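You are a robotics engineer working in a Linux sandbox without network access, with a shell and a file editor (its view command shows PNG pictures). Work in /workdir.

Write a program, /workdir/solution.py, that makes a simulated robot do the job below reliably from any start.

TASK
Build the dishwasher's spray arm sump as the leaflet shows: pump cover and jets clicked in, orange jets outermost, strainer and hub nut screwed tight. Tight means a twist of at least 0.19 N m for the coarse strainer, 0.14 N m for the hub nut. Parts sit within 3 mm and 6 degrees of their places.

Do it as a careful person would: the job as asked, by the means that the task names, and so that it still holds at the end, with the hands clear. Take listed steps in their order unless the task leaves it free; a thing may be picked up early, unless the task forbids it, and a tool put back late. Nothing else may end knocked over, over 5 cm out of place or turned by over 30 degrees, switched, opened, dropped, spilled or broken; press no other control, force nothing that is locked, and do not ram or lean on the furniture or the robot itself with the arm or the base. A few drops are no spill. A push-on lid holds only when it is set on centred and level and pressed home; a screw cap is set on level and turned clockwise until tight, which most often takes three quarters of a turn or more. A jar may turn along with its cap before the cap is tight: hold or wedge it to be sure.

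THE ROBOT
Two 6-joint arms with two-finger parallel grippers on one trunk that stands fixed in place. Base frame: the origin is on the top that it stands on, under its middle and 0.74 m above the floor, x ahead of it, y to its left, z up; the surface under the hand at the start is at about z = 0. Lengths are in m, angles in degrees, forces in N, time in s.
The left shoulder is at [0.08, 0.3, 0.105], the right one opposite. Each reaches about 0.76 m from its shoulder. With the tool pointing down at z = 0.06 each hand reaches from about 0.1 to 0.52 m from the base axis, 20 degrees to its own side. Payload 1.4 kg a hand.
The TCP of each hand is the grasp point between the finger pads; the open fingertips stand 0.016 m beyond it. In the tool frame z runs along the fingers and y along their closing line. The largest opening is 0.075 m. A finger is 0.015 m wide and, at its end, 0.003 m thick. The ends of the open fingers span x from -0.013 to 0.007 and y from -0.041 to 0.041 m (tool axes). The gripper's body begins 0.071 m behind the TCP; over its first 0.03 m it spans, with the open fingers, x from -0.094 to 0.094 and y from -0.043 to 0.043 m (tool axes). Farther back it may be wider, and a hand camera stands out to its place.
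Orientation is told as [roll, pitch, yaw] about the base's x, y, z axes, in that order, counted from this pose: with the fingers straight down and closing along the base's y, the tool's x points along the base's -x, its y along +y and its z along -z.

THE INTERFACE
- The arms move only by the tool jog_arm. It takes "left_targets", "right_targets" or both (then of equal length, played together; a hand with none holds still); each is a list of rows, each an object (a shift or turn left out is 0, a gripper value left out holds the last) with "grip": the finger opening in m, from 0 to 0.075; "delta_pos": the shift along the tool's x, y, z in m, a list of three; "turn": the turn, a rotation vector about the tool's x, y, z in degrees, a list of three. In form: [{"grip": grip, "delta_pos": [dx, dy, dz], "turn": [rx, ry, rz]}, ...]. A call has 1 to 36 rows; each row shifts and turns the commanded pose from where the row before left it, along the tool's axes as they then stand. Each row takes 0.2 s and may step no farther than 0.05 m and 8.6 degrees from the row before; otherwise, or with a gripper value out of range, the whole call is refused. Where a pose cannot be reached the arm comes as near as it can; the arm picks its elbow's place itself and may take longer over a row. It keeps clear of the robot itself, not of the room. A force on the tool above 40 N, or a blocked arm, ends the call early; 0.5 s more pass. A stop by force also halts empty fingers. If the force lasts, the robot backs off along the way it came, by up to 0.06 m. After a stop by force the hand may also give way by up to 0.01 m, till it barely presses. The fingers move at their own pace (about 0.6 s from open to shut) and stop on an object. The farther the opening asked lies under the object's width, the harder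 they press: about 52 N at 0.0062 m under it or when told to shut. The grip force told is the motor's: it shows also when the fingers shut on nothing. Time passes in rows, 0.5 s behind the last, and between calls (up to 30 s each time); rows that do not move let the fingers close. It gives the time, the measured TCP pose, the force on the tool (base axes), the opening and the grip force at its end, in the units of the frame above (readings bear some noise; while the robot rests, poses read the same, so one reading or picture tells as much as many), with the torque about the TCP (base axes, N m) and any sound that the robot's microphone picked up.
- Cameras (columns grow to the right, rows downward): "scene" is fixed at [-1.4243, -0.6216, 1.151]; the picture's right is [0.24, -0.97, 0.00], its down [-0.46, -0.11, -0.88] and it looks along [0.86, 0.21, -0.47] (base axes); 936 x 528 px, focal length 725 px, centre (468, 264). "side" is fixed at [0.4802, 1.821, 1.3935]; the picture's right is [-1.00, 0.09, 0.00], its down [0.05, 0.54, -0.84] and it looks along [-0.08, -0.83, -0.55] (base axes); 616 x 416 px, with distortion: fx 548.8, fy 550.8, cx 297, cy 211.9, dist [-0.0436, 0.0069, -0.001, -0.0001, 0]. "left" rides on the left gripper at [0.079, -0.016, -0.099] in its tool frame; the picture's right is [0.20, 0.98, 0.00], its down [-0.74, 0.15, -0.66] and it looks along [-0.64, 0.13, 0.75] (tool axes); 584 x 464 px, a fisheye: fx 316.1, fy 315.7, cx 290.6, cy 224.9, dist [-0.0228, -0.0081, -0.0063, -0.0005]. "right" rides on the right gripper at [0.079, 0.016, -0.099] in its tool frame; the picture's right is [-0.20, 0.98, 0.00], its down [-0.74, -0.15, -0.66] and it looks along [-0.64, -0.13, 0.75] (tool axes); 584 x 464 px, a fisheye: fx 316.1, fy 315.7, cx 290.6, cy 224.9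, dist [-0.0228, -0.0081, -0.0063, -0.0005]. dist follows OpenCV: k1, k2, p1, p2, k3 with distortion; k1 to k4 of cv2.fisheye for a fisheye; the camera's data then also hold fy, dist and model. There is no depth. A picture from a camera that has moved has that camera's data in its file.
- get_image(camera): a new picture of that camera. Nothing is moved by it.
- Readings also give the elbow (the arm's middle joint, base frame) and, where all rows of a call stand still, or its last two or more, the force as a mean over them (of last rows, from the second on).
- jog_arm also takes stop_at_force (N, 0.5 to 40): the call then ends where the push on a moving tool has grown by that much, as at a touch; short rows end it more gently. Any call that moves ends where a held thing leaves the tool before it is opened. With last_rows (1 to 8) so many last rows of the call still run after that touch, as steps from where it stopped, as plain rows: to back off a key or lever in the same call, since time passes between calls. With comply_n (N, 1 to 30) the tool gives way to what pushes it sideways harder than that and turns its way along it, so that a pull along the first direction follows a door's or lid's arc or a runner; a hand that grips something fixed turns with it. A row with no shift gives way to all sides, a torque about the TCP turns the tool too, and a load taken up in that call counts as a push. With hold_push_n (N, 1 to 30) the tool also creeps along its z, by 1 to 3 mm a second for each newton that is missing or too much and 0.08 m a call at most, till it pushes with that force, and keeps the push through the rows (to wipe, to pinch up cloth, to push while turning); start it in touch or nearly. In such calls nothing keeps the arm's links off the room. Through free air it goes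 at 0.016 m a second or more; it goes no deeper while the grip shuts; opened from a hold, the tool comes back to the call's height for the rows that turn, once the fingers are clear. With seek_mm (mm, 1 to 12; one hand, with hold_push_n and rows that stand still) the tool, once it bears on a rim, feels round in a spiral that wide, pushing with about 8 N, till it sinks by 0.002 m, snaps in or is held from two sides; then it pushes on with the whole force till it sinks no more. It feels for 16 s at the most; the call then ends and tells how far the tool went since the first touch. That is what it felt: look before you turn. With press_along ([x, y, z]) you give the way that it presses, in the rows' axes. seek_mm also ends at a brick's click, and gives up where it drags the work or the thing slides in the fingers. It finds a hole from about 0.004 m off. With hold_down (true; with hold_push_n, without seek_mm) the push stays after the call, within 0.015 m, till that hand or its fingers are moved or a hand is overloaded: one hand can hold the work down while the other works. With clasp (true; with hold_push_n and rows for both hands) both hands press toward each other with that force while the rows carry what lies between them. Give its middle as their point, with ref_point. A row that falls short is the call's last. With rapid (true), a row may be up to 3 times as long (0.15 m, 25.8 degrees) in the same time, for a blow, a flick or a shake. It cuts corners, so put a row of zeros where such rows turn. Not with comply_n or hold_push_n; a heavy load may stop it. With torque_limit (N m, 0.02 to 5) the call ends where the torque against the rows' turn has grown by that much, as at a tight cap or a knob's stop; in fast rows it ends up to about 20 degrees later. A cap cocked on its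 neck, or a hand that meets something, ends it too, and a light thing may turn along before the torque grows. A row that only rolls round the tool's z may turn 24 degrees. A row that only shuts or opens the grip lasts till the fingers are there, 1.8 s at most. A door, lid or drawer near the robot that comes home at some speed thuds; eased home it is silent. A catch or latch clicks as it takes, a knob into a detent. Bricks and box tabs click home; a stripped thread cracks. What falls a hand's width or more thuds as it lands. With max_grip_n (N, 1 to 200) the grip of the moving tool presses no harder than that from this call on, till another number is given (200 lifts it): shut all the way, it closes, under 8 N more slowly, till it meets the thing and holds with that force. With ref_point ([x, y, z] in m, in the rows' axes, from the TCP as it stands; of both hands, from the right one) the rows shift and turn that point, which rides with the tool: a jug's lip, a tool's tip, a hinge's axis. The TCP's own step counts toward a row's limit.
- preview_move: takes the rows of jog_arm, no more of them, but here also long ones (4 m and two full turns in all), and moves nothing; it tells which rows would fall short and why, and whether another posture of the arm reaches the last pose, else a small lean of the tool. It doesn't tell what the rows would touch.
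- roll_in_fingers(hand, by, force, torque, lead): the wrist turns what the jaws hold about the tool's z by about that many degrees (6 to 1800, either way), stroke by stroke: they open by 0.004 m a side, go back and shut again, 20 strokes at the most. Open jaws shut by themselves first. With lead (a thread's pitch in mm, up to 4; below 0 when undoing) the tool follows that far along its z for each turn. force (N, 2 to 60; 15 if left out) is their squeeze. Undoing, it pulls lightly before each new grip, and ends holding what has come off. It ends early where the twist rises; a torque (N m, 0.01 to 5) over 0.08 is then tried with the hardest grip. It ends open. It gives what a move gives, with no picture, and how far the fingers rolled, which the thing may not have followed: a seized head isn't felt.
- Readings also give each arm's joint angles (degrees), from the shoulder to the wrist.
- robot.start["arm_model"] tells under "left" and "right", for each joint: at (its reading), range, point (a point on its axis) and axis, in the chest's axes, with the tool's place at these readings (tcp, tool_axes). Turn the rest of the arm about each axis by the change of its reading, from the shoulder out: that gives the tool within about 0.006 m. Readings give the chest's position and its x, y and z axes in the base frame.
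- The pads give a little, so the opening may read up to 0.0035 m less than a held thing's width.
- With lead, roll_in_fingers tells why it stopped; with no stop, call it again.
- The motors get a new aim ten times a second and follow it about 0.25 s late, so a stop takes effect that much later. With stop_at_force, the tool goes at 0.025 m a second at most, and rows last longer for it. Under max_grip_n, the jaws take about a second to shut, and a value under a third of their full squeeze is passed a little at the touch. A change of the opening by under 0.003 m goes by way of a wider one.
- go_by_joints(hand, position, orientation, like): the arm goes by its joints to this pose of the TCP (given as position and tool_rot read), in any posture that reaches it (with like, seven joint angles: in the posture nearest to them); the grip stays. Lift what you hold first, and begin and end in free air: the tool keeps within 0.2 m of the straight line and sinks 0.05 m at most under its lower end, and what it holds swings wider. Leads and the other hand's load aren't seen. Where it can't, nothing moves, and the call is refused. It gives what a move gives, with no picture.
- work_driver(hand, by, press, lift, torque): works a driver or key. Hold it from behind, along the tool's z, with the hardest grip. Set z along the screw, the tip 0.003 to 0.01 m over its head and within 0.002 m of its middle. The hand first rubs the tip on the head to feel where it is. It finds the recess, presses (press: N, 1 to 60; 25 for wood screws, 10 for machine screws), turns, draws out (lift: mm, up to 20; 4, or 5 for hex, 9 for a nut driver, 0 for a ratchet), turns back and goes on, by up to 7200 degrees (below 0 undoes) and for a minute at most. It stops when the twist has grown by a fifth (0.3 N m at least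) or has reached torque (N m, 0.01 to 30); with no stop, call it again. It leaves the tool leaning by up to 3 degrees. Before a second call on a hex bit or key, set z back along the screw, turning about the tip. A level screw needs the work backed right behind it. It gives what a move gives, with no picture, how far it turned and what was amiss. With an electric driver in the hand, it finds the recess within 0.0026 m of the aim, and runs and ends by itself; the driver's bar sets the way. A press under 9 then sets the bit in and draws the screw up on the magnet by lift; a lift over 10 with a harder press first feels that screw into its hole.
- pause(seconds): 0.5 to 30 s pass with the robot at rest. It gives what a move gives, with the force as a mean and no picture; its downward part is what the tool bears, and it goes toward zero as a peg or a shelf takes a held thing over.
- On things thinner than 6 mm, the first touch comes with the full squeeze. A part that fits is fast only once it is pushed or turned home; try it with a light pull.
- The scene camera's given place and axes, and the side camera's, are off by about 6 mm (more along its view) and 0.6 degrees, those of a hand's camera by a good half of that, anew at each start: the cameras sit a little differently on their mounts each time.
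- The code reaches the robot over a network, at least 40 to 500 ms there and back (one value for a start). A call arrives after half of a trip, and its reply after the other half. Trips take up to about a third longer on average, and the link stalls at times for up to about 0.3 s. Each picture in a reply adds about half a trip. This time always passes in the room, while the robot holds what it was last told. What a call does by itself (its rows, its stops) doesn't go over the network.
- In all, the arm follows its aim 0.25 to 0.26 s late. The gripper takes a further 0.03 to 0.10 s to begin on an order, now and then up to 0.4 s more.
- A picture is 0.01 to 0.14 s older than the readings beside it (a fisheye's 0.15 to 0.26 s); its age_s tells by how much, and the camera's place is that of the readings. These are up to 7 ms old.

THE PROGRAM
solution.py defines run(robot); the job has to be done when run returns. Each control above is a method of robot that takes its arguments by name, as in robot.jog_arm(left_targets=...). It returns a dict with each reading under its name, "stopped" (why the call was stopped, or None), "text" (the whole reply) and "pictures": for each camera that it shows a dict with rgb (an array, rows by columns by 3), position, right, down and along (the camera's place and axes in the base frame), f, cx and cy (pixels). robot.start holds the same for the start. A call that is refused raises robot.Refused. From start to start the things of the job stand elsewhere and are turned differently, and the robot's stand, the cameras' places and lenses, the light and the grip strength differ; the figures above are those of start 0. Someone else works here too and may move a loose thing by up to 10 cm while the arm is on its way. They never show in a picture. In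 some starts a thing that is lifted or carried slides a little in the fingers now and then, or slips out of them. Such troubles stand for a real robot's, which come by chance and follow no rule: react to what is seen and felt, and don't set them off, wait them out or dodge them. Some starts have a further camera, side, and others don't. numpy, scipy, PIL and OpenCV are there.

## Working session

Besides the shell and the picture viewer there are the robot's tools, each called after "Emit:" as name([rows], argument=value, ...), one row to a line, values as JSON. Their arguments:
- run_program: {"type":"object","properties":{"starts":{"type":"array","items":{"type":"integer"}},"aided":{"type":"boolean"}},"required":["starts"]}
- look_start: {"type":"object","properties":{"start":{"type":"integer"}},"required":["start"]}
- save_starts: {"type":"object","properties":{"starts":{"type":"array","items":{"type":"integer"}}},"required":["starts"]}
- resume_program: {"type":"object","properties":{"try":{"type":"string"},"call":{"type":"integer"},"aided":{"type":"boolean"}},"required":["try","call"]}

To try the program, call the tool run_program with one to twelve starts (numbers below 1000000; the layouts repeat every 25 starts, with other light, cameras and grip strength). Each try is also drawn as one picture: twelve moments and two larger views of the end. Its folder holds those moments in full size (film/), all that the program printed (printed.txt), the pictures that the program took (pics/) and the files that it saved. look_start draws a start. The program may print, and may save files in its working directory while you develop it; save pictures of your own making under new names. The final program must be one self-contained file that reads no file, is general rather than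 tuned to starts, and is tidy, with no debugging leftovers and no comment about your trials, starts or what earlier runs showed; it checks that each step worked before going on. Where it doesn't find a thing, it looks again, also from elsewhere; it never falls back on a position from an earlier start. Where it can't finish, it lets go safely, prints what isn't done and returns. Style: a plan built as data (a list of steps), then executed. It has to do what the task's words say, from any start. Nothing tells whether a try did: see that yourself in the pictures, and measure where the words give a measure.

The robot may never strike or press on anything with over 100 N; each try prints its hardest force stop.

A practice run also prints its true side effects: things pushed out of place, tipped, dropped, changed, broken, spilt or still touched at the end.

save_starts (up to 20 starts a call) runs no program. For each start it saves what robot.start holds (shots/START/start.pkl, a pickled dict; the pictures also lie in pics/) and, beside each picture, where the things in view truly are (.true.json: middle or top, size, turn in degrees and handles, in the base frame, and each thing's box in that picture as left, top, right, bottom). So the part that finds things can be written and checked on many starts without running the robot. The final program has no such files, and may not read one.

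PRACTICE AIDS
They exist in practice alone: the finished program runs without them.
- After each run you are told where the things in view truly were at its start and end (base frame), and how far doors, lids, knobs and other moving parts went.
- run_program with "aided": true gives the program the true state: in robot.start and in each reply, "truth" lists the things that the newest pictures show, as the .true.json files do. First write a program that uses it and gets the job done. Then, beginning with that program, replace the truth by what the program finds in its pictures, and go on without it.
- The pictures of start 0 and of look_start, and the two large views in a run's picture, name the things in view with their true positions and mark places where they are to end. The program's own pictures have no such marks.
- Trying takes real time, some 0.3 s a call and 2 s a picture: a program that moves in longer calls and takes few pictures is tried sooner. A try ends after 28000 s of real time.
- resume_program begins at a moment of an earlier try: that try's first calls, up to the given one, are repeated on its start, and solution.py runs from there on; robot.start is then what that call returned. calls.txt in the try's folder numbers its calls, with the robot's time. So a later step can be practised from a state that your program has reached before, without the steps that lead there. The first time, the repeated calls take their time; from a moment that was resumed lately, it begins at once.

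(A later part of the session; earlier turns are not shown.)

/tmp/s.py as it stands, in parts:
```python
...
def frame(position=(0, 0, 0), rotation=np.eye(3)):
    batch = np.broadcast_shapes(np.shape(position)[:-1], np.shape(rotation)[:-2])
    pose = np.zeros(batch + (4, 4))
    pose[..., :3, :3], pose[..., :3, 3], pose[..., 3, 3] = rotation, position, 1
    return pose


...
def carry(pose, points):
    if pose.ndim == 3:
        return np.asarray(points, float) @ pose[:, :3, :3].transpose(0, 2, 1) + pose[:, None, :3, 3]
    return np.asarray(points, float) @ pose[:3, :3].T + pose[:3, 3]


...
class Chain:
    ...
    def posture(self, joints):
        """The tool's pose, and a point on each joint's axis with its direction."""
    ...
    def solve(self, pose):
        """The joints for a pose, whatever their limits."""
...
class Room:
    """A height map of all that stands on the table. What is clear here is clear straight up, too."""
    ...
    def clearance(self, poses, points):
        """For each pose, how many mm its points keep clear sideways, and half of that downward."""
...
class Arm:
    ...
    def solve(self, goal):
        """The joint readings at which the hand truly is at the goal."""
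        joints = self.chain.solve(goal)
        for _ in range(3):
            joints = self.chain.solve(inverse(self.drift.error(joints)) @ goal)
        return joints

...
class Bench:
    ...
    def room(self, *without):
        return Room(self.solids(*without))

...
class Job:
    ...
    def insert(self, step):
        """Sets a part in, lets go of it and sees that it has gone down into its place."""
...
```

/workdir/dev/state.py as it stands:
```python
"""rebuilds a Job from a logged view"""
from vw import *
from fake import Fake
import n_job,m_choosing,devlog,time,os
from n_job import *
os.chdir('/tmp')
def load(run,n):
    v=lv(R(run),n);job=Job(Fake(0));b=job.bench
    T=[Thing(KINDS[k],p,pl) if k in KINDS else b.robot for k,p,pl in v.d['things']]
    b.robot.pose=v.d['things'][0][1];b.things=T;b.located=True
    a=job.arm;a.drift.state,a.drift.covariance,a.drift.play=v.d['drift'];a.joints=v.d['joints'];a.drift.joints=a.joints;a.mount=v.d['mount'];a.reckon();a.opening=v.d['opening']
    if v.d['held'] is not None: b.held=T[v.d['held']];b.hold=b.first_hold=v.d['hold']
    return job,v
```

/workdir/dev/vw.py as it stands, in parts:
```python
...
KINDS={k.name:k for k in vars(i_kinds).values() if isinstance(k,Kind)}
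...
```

View /tmp/last.png

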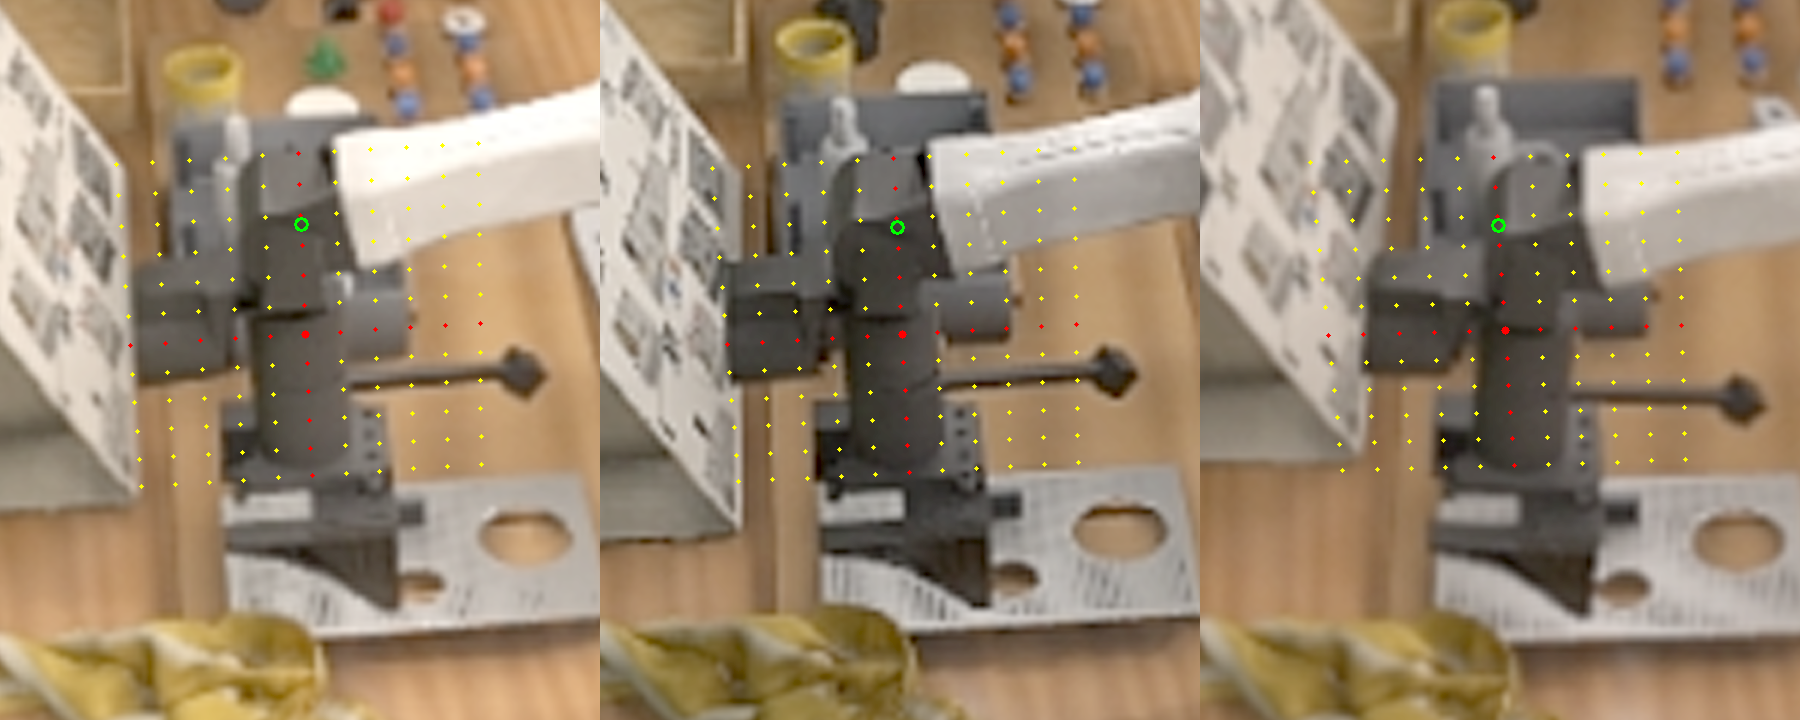

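```bash
cd /workdir; cat > /tmp/n.py <<'E'
import sys; sys.path.insert(0,'/workdir/dev')
from state import *
import glob,pickle
np.set_printoptions(precision=0,suppress=True,linewidth=200)
job,v=load('030_start218',371); c=job.arm.chain
M=np.array(list(product(range(40,101,12),range(-30,31,12),(-30,))))*MM
M=np.vstack([M,np.array(list(product((40,70,100),(-30,0,30),(0,30))))*MM])
def motor(pose):
    _,pts,axes=c.posture(c.solve(pose))
    return frame(pts[4],np.stack([axes[4],axes[3],np.cross(axes[4],axes[3])],-1))
for run in sorted(glob.glob('/workdir/runs/02[126]*')+glob.glob('/workdir/runs/030*')):
    out=[];wall=9
    for p in sorted(glob.glob(run+'/v/*.pkl')):
        d=pickle.load(open(p,'rb')); F=motor(d['tool']); P=carry(F,M)
        if P[:,1].min()<wall: wall=P[:,1].min(); wn=p[-8:-4]
        if P[:,2].min()>0.175 and P[:,0].max()<0.55: continue
        held=d['held']; room=Room([(KINDS[k].shape,q) for i,(k,q,pl) in enumerate(d['things']) if k in KINDS and i!=held and i>0])
        if int(p[-8:-4])<30: continue
        cl=room.clearance(F[None],M)[0]
        if cl<13: out.append('%s:%d%s'%(p[-8:-4],cl,P[P[:,2].argmin()]*1000))
    print(run[14:],'wall %.0f@%s'%(wall*1000,wn),len(out),*out[:5])
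E
dev/py /tmp/n.py; grep -n "leant" -B6 runs/022_start195/dev.txt | cut -c1-260
```

```text
021_start129 wall -751@0222 0
021_start133 wall -735@0051 0
021_start135 wall -752@0201 0
021_start138 wall -664@0017 0
021_start139 wall -662@0019 0
021_start140 wall -665@0153 0
021_start141 wall -667@0021 0
021_start142 wall -682@0071 0
021_start143 wall -693@0080 0
021_start145 wall -663@0267 0
021_start176 wall -712@0448 0
021_start197 wall -666@0017 0
022_start165 wall -665@0238 0
022_start179 wall -751@0200 0
022_start183 wall -735@0048 0
022_start184 wall -664@0017 0
022_start185 wall -755@0304 0
022_start188 wall -693@0200 0
022_start190 wall -664@0775 0
022_start192 wall -689@0061 0
022_start193 wall -699@0094 0
022_start194 wall -671@0048 0
022_start195 wall -735@0166 0
022_start198 wall -664@0019 0
026_start215 wall -667@0148 0
026_start218 wall -693@0089 0
030_start159 wall -666@0220 0
030_start167 wall -715@0049 0
030_start168 wall -706@0086 0
030_start172 wall -664@0017 0
030_start190 wall -664@0017 0
030_start215 wall -665@0017 0
030_start218 wall -678@0127 0
430-===== screw coarse strainer 0
431-  lay 201.51 True [320.0 55.0 51.8] axis [20.8 0.0 97.8]
432-grasp coarse strainer width 55.40 tool z [13.4 3.0 -99.1] joints [-46.7 55.7 29.3 91.0 6.8 -42.6]
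433-    c165 r t302 [415.5 -606.2 131.0] w62.0 g0 F [-6.8 6.3 -4.3] T[-0.08 -0.01 0.03] lag [0.0 2.1 -3.2 2.0 -0.0 -0.5]  
434-  look 166 0.99 22 moved [0.0 0.0 0.0] [0.0 0.0 0.0] resid [-0.5 -0.3 -0.1] 
435-  sight coarse strainer 0.83 106 by [0.5 0.3 -0.7] [1.3 -0.0 0.8] at [423.0 -598.8 25.5] TRUE [432.0 -596.0 27.0] tilt 83 yaw -2.0 err [-9.5 -3.1 -0.9]
436:    c167 r t305 [426.1 -616.3 58.8] w62.0 g0 F [3.3 -4.2 1.4] T[0.03 0.08 -0.01] lag [-0.4 1.3 -1.3 0.4 0.6 0.8]  the right forearm leant on something, up to 18 N | stopped in row 6 (right hand): the arm was blocked; the commanded pose is now the measured 
```

```bash
cd /workdir; ls; ls src; wc -l src/*; cat dev/build; cat /tmp/n.py; cat /tmp/ed.py
```

```text
dev
old
pics
runs
shots
solution.py
src
start0
__pycache__
a_geometry.py
b_shapes.py
c_gripper.py
d_matching.py
devlog.py
e_chain.py
f_arm.py
g_parts.py
h_room.py
i_kinds.py
j_finding.py
k_bench.py
l_hand.py
m_choosing.py
n_job.py
      0 src/__pycache__
    103 src/a_geometry.py
    172 src/b_shapes.py
     63 src/c_gripper.py
    224 src/d_matching.py
     33 src/devlog.py
     96 src/e_chain.py
    312 src/f_arm.py
    125 src/g_parts.py
     39 src/h_room.py
    166 src/i_kinds.py
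    115 src/j_finding.py
    198 src/k_bench.py
    246 src/l_hand.py
    170 src/m_choosing.py
    399 src/n_job.py
   2461 total
#!/usr/bin/env python3
"""build [out]: concatenates src into one file"""
import re,sys,glob
text=''
for k in 'abcdehfgijklmn':
    part=''.join(l for l in open(glob.glob('/workdir/src/%s_*.py'%k)[0]) if not l.rstrip().endswith('# DEV'))
    text+=part.strip('\n')+'\n\n\n'
text=re.sub(r'\n{4,}','\n\n\n',text).rstrip('\n')+'\n'
open(sys.argv[1] if len(sys.argv)>1 else '/workdir/solution.py','w').write(text)
print(text.count('\n'),'lines; longest',max(map(len,text.split('\n'))))
import sys; sys.path.insert(0,'/workdir/dev')
from state import *
import glob,pickle
np.set_printoptions(precision=0,suppress=True,linewidth=200)
job,v=load('030_start218',371); c=job.arm.chain
M=np.array(list(product(range(40,101,12),range(-30,31,12),(-30,))))*MM
M=np.vstack([M,np.array(list(product((40,70,100),(-30,0,30),(0,30))))*MM])
def motor(pose):
    _,pts,axes=c.posture(c.solve(pose))
    return frame(pts[4],np.stack([axes[4],axes[3],np.cross(axes[4],axes[3])],-1))
for run in sorted(glob.glob('/workdir/runs/02[126]*')+glob.glob('/workdir/runs/030*')):
    out=[];wall=9
    for p in sorted(glob.glob(run+'/v/*.pkl')):
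        d=pickle.load(open(p,'rb')); F=motor(d['tool']); P=carry(F,M)
        if P[:,1].min()<wall: wall=P[:,1].min(); wn=p[-8:-4]
        if P[:,2].min()>0.175 and P[:,0].max()<0.55: continue
        held=d['held']; room=Room([(KINDS[k].shape,q) for i,(k,q,pl) in enumerate(d['things']) if k in KINDS and i!=held and i>0])
        if int(p[-8:-4])<30: continue
        cl=room.clearance(F[None],M)[0]
        if cl<13: out.append('%s:%d%s'%(p[-8:-4],cl,P[P[:,2].argmin()]*1000))
    print(run[14:],'wall %.0f@%s'%(wall*1000,wn),len(out),*out[:5])
import re
def sub(f,a,b,n=1):
    p='/workdir/src/'+f;s=open(p).read()
    assert s.count(a)>=1,(f,a)
    assert s.count(a)==n or n==0,(f,a,s.count(a))
    open(p,'w').write(s.replace(a,b))wc: src/__pycache__: Is a directory
```

```bash
cd /workdir; cat src/e_chain* src/f_arm*
```

```text
from d_matching import *  # DEV


# ---------------------------------------------------------------- kinematics

JOINTS = [0, 1, 3, 4, 5, 6]
FINGERS_DOWN = np.diag([-1.0, 1, -1])
WALL = -0.73
BULGES = np.array([(87, 17, -109, 64), (-44, 0, -140, 94), *product((-10, -65), (-35, 35), [-75], [80])]) * MM


def tool_reading(reply, side):
    turn = Rotation.from_euler("xyz", reply[side + "_tool_rot"], degrees=True)
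    return frame(reply[side + "_position"], turn.as_matrix() @ FINGERS_DOWN)


class Chain:
    """An arm's six joints in degrees: facing, shoulder, elbow and the wrist's pitch, side, roll."""

    def __init__(self, model, chest):
        points = np.array(model["point"])[JOINTS] + chest
        axes = unit(np.array(model["axis"])[JOINTS])
        tool_axes = Rotation.from_matrix(np.array(model["tool_axes"]).T).as_matrix()
        tool = frame(np.add(model["tcp"], chest), tool_axes)
        points[4] = points[5] + axes[5] * ((points[4] - points[5]) @ axes[5])
        self.base, self.wrist = points[0] * [1, 1, 0], carry(inverse(tool), points[4])
        self.shoulder = np.array([np.hypot(*(points[1] - points[0])[:2]), points[1, 2]])
        self.links = np.linalg.norm(np.diff(points[1:5], axis=0), axis=1)
        self.home = self.solve(tool)
        sense = np.sign((self.posture(self.home)[2] * axes).sum(1))
        travel = np.array(model["range"])[JOINTS].T - np.array(model["at"])[JOINTS]
        self.low, self.high = np.sort(self.home + sense * travel, axis=0)
        self.low[2] = max(self.low[2], 8)

    def posture(self, joints):
        """The tool's pose, and a point on each joint's axis with its direction."""
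        facing, side, roll = joints[..., 0], joints[..., 4], joints[..., 5]
        slopes = np.cumsum(joints[..., 1:4], axis=-1)
        out, across = heading(facing), heading(facing + 90)
        point = self.base + out * self.shoulder[0] + Z * self.shoulder[1]
        points = [self.base + 0 * out, point]
        for length, slope in zip(self.links, np.radians(np.moveaxis(slopes, -1, 0))[..., None]):
            points.append(points[-1] + length * (out * np.sin(slope) + Z * np.cos(slope)))
        pitched = about(2, facing) @ about(1, slopes[..., 2] - 180)
        rotation = pitched @ about(0, side) @ about(2, roll) @ FINGERS_DOWN
        axes = [Z + 0 * out, across, across, across, pitched[..., 0], -rotation[..., 2]]
        pose = frame(points[-1] - rotation @ self.wrist, rotation)
        return pose, np.stack([*points, points[-1]], axis=-2), np.stack(axes, axis=-2)

    def pose(self, joints):
        return self.posture(joints)[0]

    def solve(self, pose):
        """The joints for a pose, whatever their limits."""
        wrist = pose[..., :3, :3] @ self.wrist + pose[..., :3, 3] - self.base
        facing = bearing(wrist)
        turn = about(2, -facing) @ pose[..., :3, :3] @ FINGERS_DOWN
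        pitch = np.arctan2(turn[..., 0, 2], turn[..., 2, 2])
        side = -np.arcsin(np.clip(turn[..., 1, 2], -1, 1))
        roll = np.arctan2(turn[..., 1, 0], turn[..., 1, 1])
        upper, fore, last = self.links
        out = np.hypot(wrist[..., 0], wrist[..., 1]) + last * np.sin(pitch) - self.shoulder[0]
        up = wrist[..., 2] + last * np.cos(pitch) - self.shoulder[1]
        cosine = (out ** 2 + up ** 2 - upper ** 2 - fore ** 2) / (2 * upper * fore)
        bend = np.arccos(np.clip(cosine, -1, 1))
        slope = np.arctan2(out, up) - np.arctan2(fore * np.sin(bend), upper + fore * np.cos(bend))
        rest = np.degrees([slope, bend, pitch + np.pi - slope - bend, side, roll])
        return np.stack([facing, *rest], axis=-1)

    def within(self, joints):
        """How many degrees these joints stay within their limits."""
        return np.minimum(joints - self.low, self.high - joints).min(-1)

    def clip(self, joints):
        """The joints held within their limits. An arm that is too short still points at its goal."""
        bend = np.maximum(self.low[2] + 1.5 - joints[..., 2:3], 0)
        return np.clip(joints + bend * [0, -0.5, 1, -0.5, 0, 0], self.low + 1.5, self.high - 1.5)

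    def off_wall(self, points):
        """How far the wrist keeps from the wall at the table's right end."""
        return (points[..., 3:5, 1] - [0.08, 0.06]).min(-1) - WALL

    def off_itself(self, pose, points):
        """How far the hand's bulges keep from the upper arm and the base, beyond their own room."""
        bulges, upper = carry(pose, BULGES[:, :3]) - points[..., 1:2, :], np.diff(points[..., 1:3, :], axis=-2)
        along = np.clip((bulges * upper).sum(-1, keepdims=True) / self.links[0] ** 2, -0.2, 1)
        return np.minimum((np.linalg.norm(bulges - along * upper, axis=-1) - BULGES[:, 3]).min(-1),
                          np.linalg.norm((points[..., 4, :] - self.base)[..., :2], axis=-1) - 0.12)

    def slack(self, pose):
        """How many degrees a pose stays from the joints' limits and a stretched elbow; 2 mm from the
        wall or the arm itself count as one."""
        joints = self.solve(pose)
        pose, points, _ = self.posture(joints)
        room = np.minimum(self.off_wall(points), self.off_itself(pose, points))
        return np.min([self.within(joints), joints[..., 2] / 2.5 - 1, room / 0.002], axis=0)
from h_room import *  # DEV
from e_chain import *  # DEV
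import devlog  # DEV


SLACK = 5


class Trouble(Exception):
    """A step has not worked."""


class Drift:
    """A Kalman filter for how far the hand truly lies from where its motors read it.

    The error is a twist, made up of the arm's mounting and, for each joint, an offset, a wave over
    its travel, a sag, its backlash and a remainder that is forgotten as the joint moves on.
    """

    MOUNTING = [0.008, 0.012, 0.003, *np.radians([0.4, 0.4, 1.5])]
    PER_JOINT = np.radians([1.2, 0.7, 0.7, 0.5, 0.1, 0.22])

    def __init__(self, chain, joints):
        self.chain, self.joints, self.play = chain, joints, np.zeros(6)
        spread = np.append(self.MOUNTING, np.repeat(self.PER_JOINT, 6))
        self.state, self.covariance = np.zeros(len(spread)), np.diag(spread ** 2)
        self.state[-12:-6] = np.radians([-0.12, 0, 0, -0.08, -0.12, -0.08])

    def effects(self, joints, play):
        pose, points, axes = self.chain.posture(joints)
        twists = np.hstack([np.cross(points, axes), axes]).T
        lever = np.cross(points[4] - points, -Z)
        angles = np.radians(joints)
        terms = (1, np.sin(angles), np.cos(angles), (lever * axes).sum(1) / 0.3, play, 1)
        return np.hstack([np.eye(6)] + [twists * term for term in terms])

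    def error(self, joints, play=None):
        return screw(self.effects(joints, self.play if play is None else play) @ self.state)

    def ways(self):
        effects = self.effects(self.joints, self.play)
        floor = freedom(self.chain.pose(self.joints)[:3, 3], 0.0007, 0.15)
        return np.linalg.cholesky(effects @ self.covariance @ effects.T + floor.T @ floor).T

    def moved(self, joints):
        change, self.joints = joints - self.joints, joints
        self.play = np.clip(self.play + change / 0.15, -1, 1)
        kept = np.ones(len(self.state))
        kept[-6:] = np.exp(-(np.abs(change) + 0.3 * np.abs(change).max() + 0.2) / 20)
        self.state *= kept
        self.covariance *= np.outer(kept, kept)
        self.covariance += np.diag(1 - kept ** 2) * self.PER_JOINT[-1] ** 2

    def shaken(self, by):
        """A push may have shifted the board, which all is measured from."""
        self.covariance[:6, :6] += np.diag(np.array([by, by, 0, 0, 0, by]) ** 2)

    def observe(self, error, ways):
        ways = np.vstack([ways, freedom(self.chain.pose(self.joints)[:3, 3], 0.0003, 0.08)])
        effects = self.effects(self.joints, self.play)
        spread = effects @ self.covariance @ effects.T + ways.T @ ways
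        gain = np.linalg.solve(spread, effects @ self.covariance).T
        self.state += gain @ (twist_of(error) - effects @ self.state)
        self.covariance -= gain @ spread @ gain.T
        self.covariance = (self.covariance + self.covariance.T) / 2


class Arm:
    """Moves one arm to true poses, making up for its joints' friction and its readings' error."""

    ROW_SHIFT, ROW_TURN, ROWS = 0.048, 8.4, 36
    GIVE = np.degrees(1 / np.array([80, 80, 80, 10, 10, 10]))

    def __init__(self, robot, side):
        self.robot, self.side = robot, side
        self.chain = Chain(robot.start["arm_model"][side], robot.start["chest position"])
        self.drift = Drift(self.chain, self.chain.home)
        self.snaps, self.cramped = 0, False
        self.read(robot.start)
        self.lost_aim()
        self.friction = np.array([0.45, 1.0, 0.9, 0.9, 0.7, 1.0])
        self.given_mount = inverse(self.chain.pose(self.joints)) @ camera_pose(robot.start["pictures"][side])
        self.mount = self.given_mount

    # -- what the arm knows about itself

    def read(self, reply):
        self.note(tool_reading(reply, self.side))
        self.opening = reply[self.side + "_gripper_width"]
        self.force = np.array(reply.get(self.side + "_mean force", reply[self.side + "_contact_force"]))
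        self.torque = np.array(reply[self.side + "_wrist_torque"])
        self.reply = reply
        self.listen(reply)

    def listen(self, reply):
        """Counts the parts that have snapped in, less those that have popped out again."""
        heard = reply.get("text", "").partition("heard:")[2].partition("\n")[0]
        self.snaps += heard.count("snap") - heard.count("pop")

    def note(self, read_pose):
        self.joints = self.chain.solve(read_pose)
        self.drift.moved(self.joints)
        self.reckon()

    def reckon(self):
        self.pose = self.drift.error(self.joints) @ self.chain.pose(self.joints)

    def correct(self, true_pose, ways):
        self.drift.observe(true_pose @ inverse(self.chain.pose(self.joints)), ways)
        self.reckon()

    def solve(self, goal):
        """The joint readings at which the hand truly is at the goal."""
        joints = self.chain.solve(goal)
        for _ in range(3):
            joints = self.chain.solve(inverse(self.drift.error(joints)) @ goal)
        return joints

    def points(self, opening=None):
        return hand_points(self.side, round((self.opening if opening is None else opening) / MM))

    def picture(self):
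        """A new view in the tool's frame, with the gripper masked."""
        reply = self.robot.get_image(camera=self.side)
        self.truth = reply.get("truth")  # DEV
        view = View(reply["pictures"][self.side])
        self.listen(reply)
        self.note(view.pose @ inverse(self.given_mount))
        view.pose = self.mount
        view.free = view.beside(gripper_pieces(round(self.opening / MM)))
        return view

    def find_mount(self, picture):
        """Finds how the camera sits on the hand, from the fingers' outline."""
        view = View(picture)
        view.pose = self.given_mount
        match = search(view, finger_shape(self.opening), np.eye(4), freedom(view.eye, 0.004, 0.3))
        if match.support > 0.55:
            self.mount = inverse(match.pose) @ self.given_mount
        return match.support > 0.55

    # -- moving

    def send(self, aims, grip=None, rest=0, **options):
        """Commands a run of joint aims, at least one row for each. Tells if nothing stopped it."""
        rows, pose = [], self.chain.pose(self.aim)
        for aim in aims:
            start, end = pose, self.chain.pose(aim)
            distance, angle = gap(start, end)
            count = int(max(distance / self.ROW_SHIFT, angle / self.ROW_TURN)) + 1
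            for index in range(count):
                before, pose = pose, between(start, end, (index + 1) / count)
                step = inverse(before) @ pose
                rows.append({"delta_pos": step[:3, 3].tolist(), "turn": spin_of(step).tolist()})
            self.aim = aim
        rows += [{} for _ in range(rest)]
        if grip is not None:
            rows[0]["grip"] = float(np.clip(grip, 0, OPEN))
        for first in range(0, len(rows), self.ROWS):
            targets = {self.side + "_targets": rows[first:first + self.ROWS]}
            self.read(self.robot.jog_arm(**targets, **options))
            devlog.call(self, options)  # DEV
            self.cramped = "would meet the robot's body" in self.reply["text"]
            if self.reply["stopped"] or self.cramped:
                self.lost_aim()
                return False
        return True

    def lost_aim(self):
        """After the robot has moved by itself, the command is best taken to be the reading."""
        self.aim, self.way = self.joints.copy(), np.zeros(6)

    def drive(self, targets, grip=None, rest=1, free=True, **options):
        """Leads the joints through targets, each pulled ahead by as much as its friction takes.

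        A joint that turns back is pulled by a little less, so that it rather stops short. In free
        air, where a joint comes to rest tells how far ahead of it the command truly is.
        """
        first, edge = self.joints, self.aim - self.joints
        aims, anchor, aim, way = [], first, self.aim, self.way
        for joints in self.chain.clip(targets):
            moving = np.abs(joints - anchor) > 0.05
            way, anchor = np.where(moving, np.sign(joints - anchor), way), np.where(moving, joints, anchor)
            aim = np.where(moving, joints + way * self.friction * np.where(way == self.way, 1, 0.75), aim)
            aims.append(aim)
        turned, self.way = way * self.way < 0, way
        if not self.send(aims, grip, rest, **options):
            return False
        if free and not self.strained():
            moved, lag, led = self.joints - first, self.aim - self.joints, anchor != first
            taken = (lag - edge) * way / 2
            learn = turned & ((moved * way > 0.04) | (taken > self.friction)) & (np.abs(anchor - first).max() < 15)
            self.friction = np.clip(self.friction + 0.3 * (taken - self.friction) * learn, 0.2, 1.6)
            strayed = ~led & (np.abs(moved) > 0.2)
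            self.way = np.where(strayed, np.sign(moved), way)
            lag = np.where(led | strayed, self.way * (self.friction - 0.15 * (np.abs(moved) < 0.04)), lag)
            self.aim = self.joints + np.clip(lag, -self.friction, self.friction)
        return True

    def strained(self):
        """Tells if the force is more than the joints' friction can account for."""
        return np.linalg.norm(self.force) > 16

    def follow(self, poses, **options):
        targets = self.chain.clip(np.array([self.solve(pose) for pose in poses]))
        short = [gap(self.drift.error(joints) @ self.chain.pose(joints), pose)[0]
                 for joints, pose in zip(targets, poses)]
        if short[-1] > 0.03 or max(short) > 0.06:
            raise Trouble("the arm cannot reach that far")
        return self.drive(targets, **options)

    def miss(self, goal, point, within):
        """How far a point of the hand and its turn are from the goal, in shares of what may be."""
        error = np.append(carry(goal, point) - carry(self.pose, point), spin_of(goal @ inverse(self.pose)))
        return error / np.repeat(within, (2, 1, 2, 1))

    def nudge(self, goal, point, within, **options):
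        """A short move by the few joints that are surest to get a point of the hand to the goal."""
        _, points, axes = self.chain.posture(self.joints)
        shifts = np.cross(axes, carry(self.pose, point) - points) * np.radians(1)
        effects = np.hstack([shifts, axes]) / np.repeat(within, (2, 1, 2, 1))
        miss, choices = self.miss(goal, point, within), []
        for used in np.array(list(product((0, 1), repeat=6))[1:]):
            slopes = effects * used[:, None]
            change = np.linalg.solve(slopes @ slopes.T + 0.01 * np.eye(6), slopes @ miss)
            doubt = self.friction * np.where(change * self.way > 0, 0.12, 0.4)
            cost = ((miss - change @ slopes) ** 2).sum() + ((slopes * doubt[:, None]) ** 2).sum()
            spare = self.chain.within(self.joints + change)
            if spare > 1.5:
                choices.append((cost + max(0, 8 - spare) ** 2 / 4, change))
        _, change = min(choices, key=lambda choice: choice[0], default=(0, np.zeros(6)))
        count = int(np.linalg.norm(change @ shifts) / 0.002) + 1
        return self.drive(np.linspace(self.joints, self.joints + change, count + 1)[1:], **options)

    def lean_on(self, point, force):
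        """Pulls each joint as far past its aim as a force through this point bends it."""
        _, points, axes = self.chain.posture(self.joints)
        bent = (np.cross(point - points, force) * axes).sum(1) * self.GIVE
        return self.send(np.linspace(self.aim, self.aim + bent, 7)[1:], rest=2)

    def ease(self, keep=0):
        """Takes the aim back toward where the joints stand, so that the hand presses on nothing.
        It may keep a share of the pull that friction takes, to be sure not to pull the other way."""
        lag = np.clip(self.aim - self.joints, -keep * self.friction, keep * self.friction)
        self.send(np.linspace(self.aim, self.joints + lag, 3)[1:])
        self.way = np.zeros(6)

    def grip(self, opening, force=200):
        self.send([], opening, rest=1, max_grip_n=force)

    def ladder(self, pose, top=0.3):
        """Poses a centimetre apart straight above this one, leaning or edging outward where they must."""
        joints = self.chain.solve(pose)
        tip, outward, as_read = carry(pose, Z * TIP), heading(joints[0]), inverse(self.drift.error(joints))
        leaning = np.array([turn_about(tip, np.cross(outward, Z) * lean) @ pose for lean in range(0, 70, 2)])

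        def slack(poses):
            return np.minimum(self.chain.slack(poses), self.chain.slack(as_read @ poses) + SLACK / 2)

        rungs, wanted = [pose], min(SLACK, slack(pose))
        for _ in np.arange(0.01, top - tip[2], 0.01):
            for edge in (0, 0.005, 0.01, 0.016):
                higher = shifted(leaning, Z * 0.01 + outward * edge)
                fits = slack(higher) >= wanted
                if fits.any():
                    break
            else:
                break
            leaning = higher[fits.argmax():]
            rungs.append(leaning[0])
        return np.array(rungs)

    def sweep(self, start, end, step, turn):
        """The poses after the start when all joints go evenly to the end. By the wall the arm
        swings away before it stretches."""
        stations, joints = [self.chain.solve(start), self.chain.solve(end)], []
        room = self.chain.off_wall(self.chain.posture(np.linspace(*stations, 9))[1])
        if room.min() < min(0.01, room[0], room[-1]):
            nearer, farther = sorted(stations, key=lambda station: station[0])
            stations.insert(1, np.append(farther[0], nearer[1:]))
        for first, last in zip(stations, stations[1:]):
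            poses = self.chain.pose(np.linspace(first, last, 9))
            distance, angle = np.max([gap(*pair) for pair in zip(poses, poses[1:])], axis=0) * 8
            joints += [*np.linspace(first, last, int(max(distance / step, angle / turn)) + 2)[1:]]
        return self.chain.pose(np.array(joints))

    def overhead(self, joints):
        """The way straight up and then across to a posture high above all things."""
        up = self.ladder(self.pose, 0.23)
        return [*up[:0:-3][::-1], *self.sweep(up[-1], self.chain.pose(np.array(joints, float)), 0.04, 7)]

    def route(self, goal, room, points):
        """A way up, across and down to the goal that keeps the points clear, or None.
        It has some headroom if it can, and is no higher than that takes."""
        ladders = [self.ladder(self.pose), self.ladder(goal)]
        tips = [carry(ladder, Z[None] * TIP)[:, 0, 2] for ladder in ladders]
        margins = (0.03, 20), (0.015, 20), (0, 20), (0, 13), (0, 6)
        for (headroom, wanted), height in product(margins, np.arange(0, 0.31, 0.01)):
            def clear(poses):
                return room.clearance(shifted(poses, -Z * headroom), points).min() >= wanted

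            up, down = (ladder[:np.searchsorted(tip, height) + 1] for ladder, tip in zip(ladders, tips))
            if clear(np.array([up[-1], down[-1]])) and clear(self.sweep(up[-1], down[-1], 0.012, 3)):
                across = self.sweep(up[-1], down[-1], 0.035, 7)
                return [*up[:0:-3][::-1], up[-1], *across, down[-1], *down[:-1:2][::-1]]
        return None


def straight(start, goal, step):
    distance, angle = gap(start, goal)
    count = int(max(distance / step, angle / 6)) + 1
    return [between(start, goal, (index + 1) / count) for index in range(count)]
```

```bash
cd /workdir; cat src/l_hand.py src/h_room.py src/c_gripper.py
```

```text
from k_bench import *  # DEV


# ---------------------------------------------------------------- handling parts

BACK = frame(-Z * 0.03)
STROKE, RUN_UP, STAND_OFF, WRIST_FRICTION = -180, 4, 0.008, 0.13


class Hand:
    """Rates grasps, and picks up, carries, pushes, turns and lets go of parts."""

    def __init__(self, arm, bench):
        self.arm, self.bench = arm, bench
        self.grasped, self.misses, self.daring = None, [], 0

    # -- what the hand can do

    def rate(self, tools, pinch, room, rise=0):
        """How well the hand fits at each of these poses; minus infinity where it does not."""
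        _, first, copies = np.unique(np.rint(tools.reshape(-1, 16) * 1e4).astype(int), axis=0,
                                     return_index=True, return_inverse=True)
        poses = tools.reshape(-1, 4, 4)[first]
        slack = np.min([self.arm.chain.slack(each)
                        for each in (poses, poses @ BACK, shifted(poses, Z * rise))], axis=0)
        fits = (slack > pinch.slack - self.daring) & (poses[:, 2, 2] < -0.3)
        poses, opened, shut = poses[fits], self.arm.points(pinch.opening), self.arm.points(pinch.width)
        ends = [points[points[:, 2] > TIP - 0.012] for points in (opened, shut)]
        tips = room.clearance(poses, np.vstack(ends))
        body = np.minimum(room.clearance(poses, opened[opened[:, 2] <= TIP - 0.012]),
                          room.clearance(poses @ BACK, opened))
        ease = np.minimum(body, 13) + np.minimum(tips, 6) + np.interp(slack[fits], (0, SLACK, 14), (-16, 2.5, 7))
        upright = -poses[:, 2, 2] - np.abs(poses[:, 2, 1])
        score = np.full(len(fits), -np.inf)
        for miss in self.misses:
            near = np.linalg.norm(poses[:, :3, 3] - miss[:3, 3], axis=1) < 0.025
            ease -= 20 * (near & ((poses[:, :3, :3] * miss[:3, :3]).sum((1, 2)) > 2.8))
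        clear = (tips >= 0) & (body >= max(2 - self.daring / 2, 0))
        score[fits] = np.where(clear, np.maximum(20 + ease + 12 * upright, 1), -np.inf)
        return score[copies.ravel()].reshape(tools.shape[:-2])

    def stroke(self, tools, pinch, room, pivot, degrees):
        """By how many of so many degrees the hand can turn about an upright axis from each pose."""
        count = int(np.ceil(abs(degrees) / 15))
        turns = np.array([turn_about(pivot, Z * angle) for angle in np.linspace(0, degrees, count + 1)[1:]])
        fits = np.isfinite(self.rate(turns[:, None] @ tools, pinch, room))
        return np.cumprod(fits, axis=0).sum(0) * abs(degrees) / count

    # -- moving

    def go(self, poses, **options):
        done = self.arm.follow(poses, **options)
        self.check_grip()
        if not done:
            raise Trouble("the arm was stopped: " + (self.arm.reply["stopped"] or "it would meet itself"))

    def move(self, goal, step=0.01, **options):
        self.go(straight(self.arm.pose, goal, step), **options)

    def check_grip(self):
        bench, thing = self.bench, self.bench.held
        if thing and self.arm.opening < bench.pinch.width - 0.006:
            bench.held = None
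            raise Trouble(f"the {thing.kind.name} has left the fingers")

    def settle(self, goal, point, within):
        """Creeps to a goal near by, till the readings put a point of the hand there, or nearly."""
        for attempt in range(8):
            miss = self.arm.miss(goal, point, within)
            say('  miss', miss * np.repeat(within, (2, 1, 2, 1)) * [1000, 1000, 1000, 1, 1, 1], 'way', self.arm.way, 'fr', self.arm.friction * 10)  # DEV
            if np.abs(miss).max() < 1.15 ** attempt:
                return True
            self.arm.nudge(goal, point, within)
            self.check_grip()
            if self.arm.strained():
                self.arm.ease()
                return False
        return False

    def travel(self, goal, opening=None):
        arm, bench = self.arm, self.bench
        points = arm.points(opening)
        if bench.held:
            points = np.vstack([points, carry(bench.hold, np.vstack(bench.held.kind.pieces))])
        path = arm.route(goal, bench.room(), points)
        if path is None:
            raise Trouble("there is no clear way for the hand")
        self.go(path, grip=opening)

    # -- handling

    def see(self, thing, view, shift, yaw):
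        if not self.bench.sight(thing, view, shift, yaw):
            raise Trouble(f"the {thing.kind.name} is not where it was")

    def grasp(self, thing, pinch, tool, rung=6):
        """Goes to a part, looks where it is by now, and shuts the jaws on it.
        A grasp that fails is shunned afterwards."""
        arm, bench = self.arm, self.bench
        say('grasp', thing.kind.name, 'width', pinch.width * 1000, 'tool z', (thing.pose @ tool)[:3, 2] * 100, 'joints', arm.chain.solve(thing.pose @ tool))  # DEV
        self.misses.append(thing.pose @ tool)
        ladder = arm.ladder(thing.pose @ tool @ BACK)
        self.travel(ladder[min(len(ladder) - 1, rung)], pinch.opening)
        view = bench.look(thing)
        bench.check_unmoved(view, thing)
        self.see(thing, view, 0.004, 4)
        if rung:
            self.move(thing.pose @ tool @ frame(-Z * 0.022), 0.015)
            self.see(thing, bench.look(thing), 0.002, 2)
        self.settle(thing.pose @ tool @ frame(-Z * 0.018), Z * TIP, (0.002, 0.006, 3, 4))
        self.move(thing.pose @ tool @ frame(-Z * 0.004), 0.005)
        self.shut(thing, pinch, tool)
        self.misses.pop()

    def shut(self, thing, pinch, tool):
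        """Brings the fingers round a part and shuts them."""
        arm, bench = self.arm, self.bench
        for _ in range(2):
            bench.sight(thing, bench.look(thing), 0.001, 1, 0.0005)
            if self.settle(thing.pose @ tool, Z * TIP, (0.0015, 0.0012, 2, 3)):
                break
            self.move(arm.pose @ frame(-Z * 0.008), 0.004, free=False)
            self.settle(thing.pose @ tool @ frame(-Z * 0.01), Z * TIP, (0.0015, 0.003, 2, 3))
        else:
            raise Trouble(f"the fingers do not get round the {thing.kind.name}")
        arm.grip(0, thing.kind.squeeze)
        if not -0.005 < arm.opening - pinch.width < 0.003:
            arm.grip(pinch.opening)
            raise Trouble(f"the jaws have not shut on the {thing.kind.name}")
        self.grasped = thing.pose
        bench.take(thing, pinch, tool[:3, 1])

    def pick(self, thing, pinch, tool):
        self.grasp(thing, pinch, tool)
        thing.placed = False
        self.move(shifted(self.arm.pose, Z * 0.015), 0.006, free=False)
        self.bench.look()

    def lay(self, pose, wary=True):
        """Sets the held part down on the table or the board. A way that fails is shunned afterwards."""
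        arm, bench = self.arm, self.bench
        self.misses.append(pose @ inverse(bench.hold))
        self.travel(shifted(pose, Z * 0.03) @ inverse(bench.hold))
        if wary:
            bench.check_unmoved(bench.look())
        self.move(shifted(pose, Z * 0.008) @ inverse(bench.hold), 0.006)
        bench.look()
        for height in (0.004, -0.001):
            arm.nudge(shifted(pose, Z * height) @ inverse(bench.hold), bench.hold[:3, 3], (0.004, 0.001, 2, 6),
                      free=height > 0)
        self.let_go()
        self.misses.pop()

    def seek(self, force):
        """Feels round for the hole under the held part, and presses the part into it."""
        arm = self.arm
        down = -arm.pose[2, :3]
        if arm.send([], rest=10, hold_push_n=force, press_along=down.tolist(), seek_mm=3):
            arm.lost_aim()
            if arm.follow(straight(arm.pose, shifted(arm.pose, -Z * 0.005), 0.002), free=False, stop_at_force=1):
                arm.aim = arm.solve(shifted(arm.pose, -Z * 0.012))
        self.check_grip()

    def orbit(self, pivot, degrees, step=5, sink=0):
        """The poses of the hand as it turns about an upright axis."""
        start = shifted(self.arm.pose, -Z * sink)
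        return [turn_about(pivot, Z * angle) @ start
                for angle in np.linspace(0, degrees, int(abs(degrees) / step) + 2)]

    def twist(self, pivot, degrees, torque):
        """Screws the held part on by up to so many degrees. Tells if it has come tight.

        The hand turns fast while the part runs free on its thread, and else creeps. It is tight when the
        twist beyond the wrist's friction is well over the torque, or stays over it as the hand goes on.
        """
        arm, path = self.arm, self.orbit(pivot, degrees, 2, 0.003)
        done, straining, lifted = 0, 0, False
        while done < len(path) - 1:
            ahead = 2 if straining == 0 else 1
            self.go(path[done + 1:done + ahead + 1], free=lifted, rest=2)
            done += ahead
            twist, lifted = arm.torque[2] - WRIST_FRICTION, arm.pose[2, 3] > path[0][2, 3] + 0.007
            say('   TW cmd', bearing(path[min(done, len(path) - 1)][:3, 1]), 'got', bearing(arm.pose[:3, 1]), 'Tz', float(arm.torque[2]), 'w', arm.opening * 1000)  # DEV
            straining = straining + 1 if twist > 0.8 * torque else 0
            if twist > 2.2 * torque or (straining > 20 and twist > 1.3 * torque):
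                return True
            if not straining and not lifted and done < len(path) - 1:
                if arm.follow(path[:done:-2][::-1], free=False, torque_limit=0.2):
                    done = len(path)
                else:
                    done = int(np.argmin([gap(arm.pose, pose)[1] for pose in path]))
                self.check_grip()
                say('  TW stroke', degrees, 'Tz', float(arm.torque[2]), 'left', gap(arm.pose, path[-1])[1], 'z', (arm.pose @ self.bench.hold)[2, 3] * 1000)  # DEV
        return False

    def release(self):
        arm, bench = self.arm, self.bench
        bench.held.pose, bench.held = arm.pose @ bench.hold, None
        arm.drift.shaken(0.001)
        arm.ease(0.8)
        arm.grip(bench.pinch.opening)

    def let_go(self):
        """Opens the jaws and draws them back, as far as the joints allow."""
        self.release()
        start, *path = self.arm.pose, *straight(self.arm.pose, self.arm.pose @ BACK, 0.008)
        self.go([start] + [pose for pose in path if self.arm.chain.within(self.arm.solve(pose)) > 0])

    def push(self, thing, tool, degrees):
        """Swings a thing round its upright axis, by a touch of the fingertips from the side."""
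        arm, bench, run_up = self.arm, self.bench, RUN_UP * np.sign(degrees)

        def tool_at(angle):
            return turn_about(thing.middle, Z * angle) @ thing.pose @ tool

        self.travel(arm.ladder(tool_at(-run_up))[:3][-1], POKE.opening)
        bench.sight(thing, bench.look(), 0.001, 1)
        self.move(tool_at(-run_up), 0.005)
        self.settle(tool_at(-run_up), Z * TIP, (0.002, 0.002, 3, 4))
        self.go([tool_at(angle) for angle in np.linspace(-run_up, degrees, int(abs(degrees) / 2) + 5)[1:]])
        self.settle(tool_at(degrees), Z * TIP, (0.002, 0.003, 3, 4))
        self.move(tool_at(degrees - run_up), 0.004)

    def shove(self, thing, start, shift):
        """Slides a loose part along with the fingertips, and takes them up and away from it."""
        arm, bench, planned = self.arm, self.bench, thing.middle
        say('shove', thing.kind.name, shift * 1000, 'tool z', start[:3, 2] * 100, 'joints', arm.chain.solve(start))  # DEV
        self.travel(arm.ladder(start)[:5][-1], SHOVE.opening)
        view = bench.look(thing)
        bench.check_unmoved(view, thing)
        self.see(thing, view, 0.004, 4)
        start = shifted(start, (thing.middle - planned) * [1, 1, 0])
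        self.move(shifted(start, Z * 0.012), 0.006)
        self.settle(start, Z * TIP, (0.002, 0.002, 3, 4))
        self.move(shifted(start, shift), 0.004)
        thing.pose = shifted(thing.pose, shift - unit(shift) * STAND_OFF)
        self.go(arm.ladder(shifted(arm.pose, -unit(shift) * STAND_OFF))[:5])

    def wind_back(self, pivot, degrees, pinch, tool):
        """Takes a fresh hold of a round part, so many degrees back from where the hand has turned it."""
        thing = self.bench.held
        self.release()
        thing.stand(pivot, bearing(self.grasped[:3, 0]))
        end = thing.pose @ tool
        self.go([turn_about(pivot, Z * angle) @ end for angle in np.linspace(degrees, 0, int(abs(degrees) / 7) + 2)])
        self.shut(thing, pinch, tool)
from c_gripper import *  # DEV


# ---------------------------------------------------------------- keeping clear

class Room:
    """A height map of all that stands on the table. What is clear here is clear straight up, too."""

    CORNER, SIZE = np.array([-0.15, -0.85]), (1400, 900)
    MARGINS = np.array([0, 2, 4, 6, 9, 13, 20])

    def __init__(self, solids):
        top = np.zeros(self.SIZE, np.uint8)
        pieces = [carry(pose, piece) for shape, pose in solids for piece in shape.pieces()]
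        for piece in sorted(pieces, key=lambda points: points[:, 2].max()):
            hull = cv2.convexHull(np.rint((piece[:, :2] - self.CORNER) / MM).astype(np.int32))
            cv2.fillConvexPoly(top, hull, int(np.clip(round(piece[:, 2].max() / MM), 0, 255)))
        self.levels = []
        for margin in range(self.MARGINS[-1] + 1):
            if margin in self.MARGINS:
                self.levels.append(top.ravel())
            top = cv2.dilate(top, cv2.getStructuringElement(margin % 2, (3, 3)))

    def cells(self, points):
        cell = np.clip(np.rint((points[..., :2] - self.CORNER) / MM), 0, np.flip(self.SIZE) - 1)
        return (cell[..., 1] * self.SIZE[1] + cell[..., 0]).astype(int)

    def height(self, points):
        return self.levels[0][self.cells(points)] * MM

    def clearance(self, poses, points):
        """For each pose, how many mm its points keep clear sideways, and half of that downward."""
        points = carry(poses, points)
        cells, heights = self.cells(points), np.minimum(points[..., 2] / MM, 254)
        kept, left = np.full(len(poses), -1), np.arange(len(poses))
        for margin, level in zip(self.MARGINS, self.levels):
            left = left[(heights[left] >= level[cells[left]] + margin / 2).all(1)]
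            kept[left] = margin
        return kept
from b_shapes import *  # DEV


# ---------------------------------------------------------------- the gripper, in the tool frame

OPEN, TIP = 0.075, 0.016
FINGER_BACK = [(5.35, 2.8, 16), (5.9, 7.3, -11.4), (6.1, 24.8, -53.5)]
FINGER_FRONT = [(5.35, 0, 16), (5.4, 3.25, -58)]
FINGER_FAR = [(-5.35, 0, 16), (-17.5, 0.1, 3), (-51.9, 2.3, -36)]
FINGER_PIECES = [
    [(5.4, 0, 16), (5.4, 2.8, 16), (-5.4, 0, 16), (-5.4, 2.8, 16), (5.9, 7.3, -11.4),
     (5.4, 1, -11.4), (-17.5, 0, 3), (-30, 1, -11.4), (-30, 7, -11.4)],
    [(5.9, 7.3, -11.4), (5.4, 1, -11.4), (-30, 1, -11.4), (-30, 7, -11.4), (6.1, 25, -53),
     (6, 25.5, -76), (5.4, 3, -76), (-74, 3.5, -60), (-74, 25, -62)],
]
PALM = [(x, y, z) for x in (-90, 9) for y in (-48, 48) for z in (-68, -104)]


def finger_points(points, side, opening):
    return (np.array(points, float) + Y * opening / MM / 2) * [1, side, 1]


def finger_shape(opening):
    shape = Shape()
    for side in (-1, 1):
        back, front, far = (finger_points(points, side, opening)
                            for points in (FINGER_BACK, FINGER_FRONT, FINGER_FAR))
        pad, slope = (0, -side, -0.06), (-1, 0, 0.7)
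        for start, end, face, other, step in (
                (back[0], back[1], X, (0, side, 0.15), 2), (back[1], back[2], X, (0, side, 0.46), 2),
                (front[0], front[1], X, pad, 2), (front[0], back[0], X, Z, 1),
                (front[0], far[0], pad, Z, 1.5), (far[0], far[1], pad, slope, 2),
                (far[1], far[2], pad, slope, 3)):
            shape.line(start, end, face, other, BLACK, None, step)
    return shape


def filled(corners, step):
    """Points, about a step apart, along all lines between the corners of a convex piece."""
    points = np.vstack([np.linspace(a, b, int(np.linalg.norm(b - a) / step) + 2)
                        for a, b in combinations(np.array(corners, float), 2)])
    return points[np.unique(np.rint(points / step), axis=0, return_index=True)[1]]


@lru_cache(None)
def gripper_pieces(opening_mm):
    """Points on the convex pieces of the gripper that its camera sees."""
    pieces = [(finger_points(piece, side, opening_mm * MM), step)
              for side in (-1, 1) for piece, step in zip(FINGER_PIECES, (4, 8))] + [(PALM, 20)]
    return [np.vstack([corners, filled(corners, step)]) * MM for corners, step in pieces]


@lru_cache(None)
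def hand_points(side, opening_mm):
    """Points all over a hand, with the fingers' heels and racks, the wrist, the camera and its bar."""
    heel = [(x, y, -50) for x in (-96, -85, -74, -63) for y in (2, 10, 18, 26)]
    heels = np.vstack([finger_points(heel, sense, opening_mm * MM) for sense in (-1, 1)])
    racks = [(x, y, -60) for x in (-92, -81, -70) for y in range(-36, 37, 9)]
    camera = np.array([87, 17 if side == "right" else -17, -109])
    box = camera + 17 * unit(list(product((-1, 0, 1), repeat=3)))
    bar = np.linspace((-44, 0, -102), camera + 7 * Z, 14)
    wrist = [heading(angle) * 32 + (-44, 0, z) for angle in range(0, 360, 45) for z in (-125, -160, -195)]
    return np.vstack([*gripper_pieces(opening_mm), np.vstack([heels, racks, box, bar, wrist]) * MM])
```

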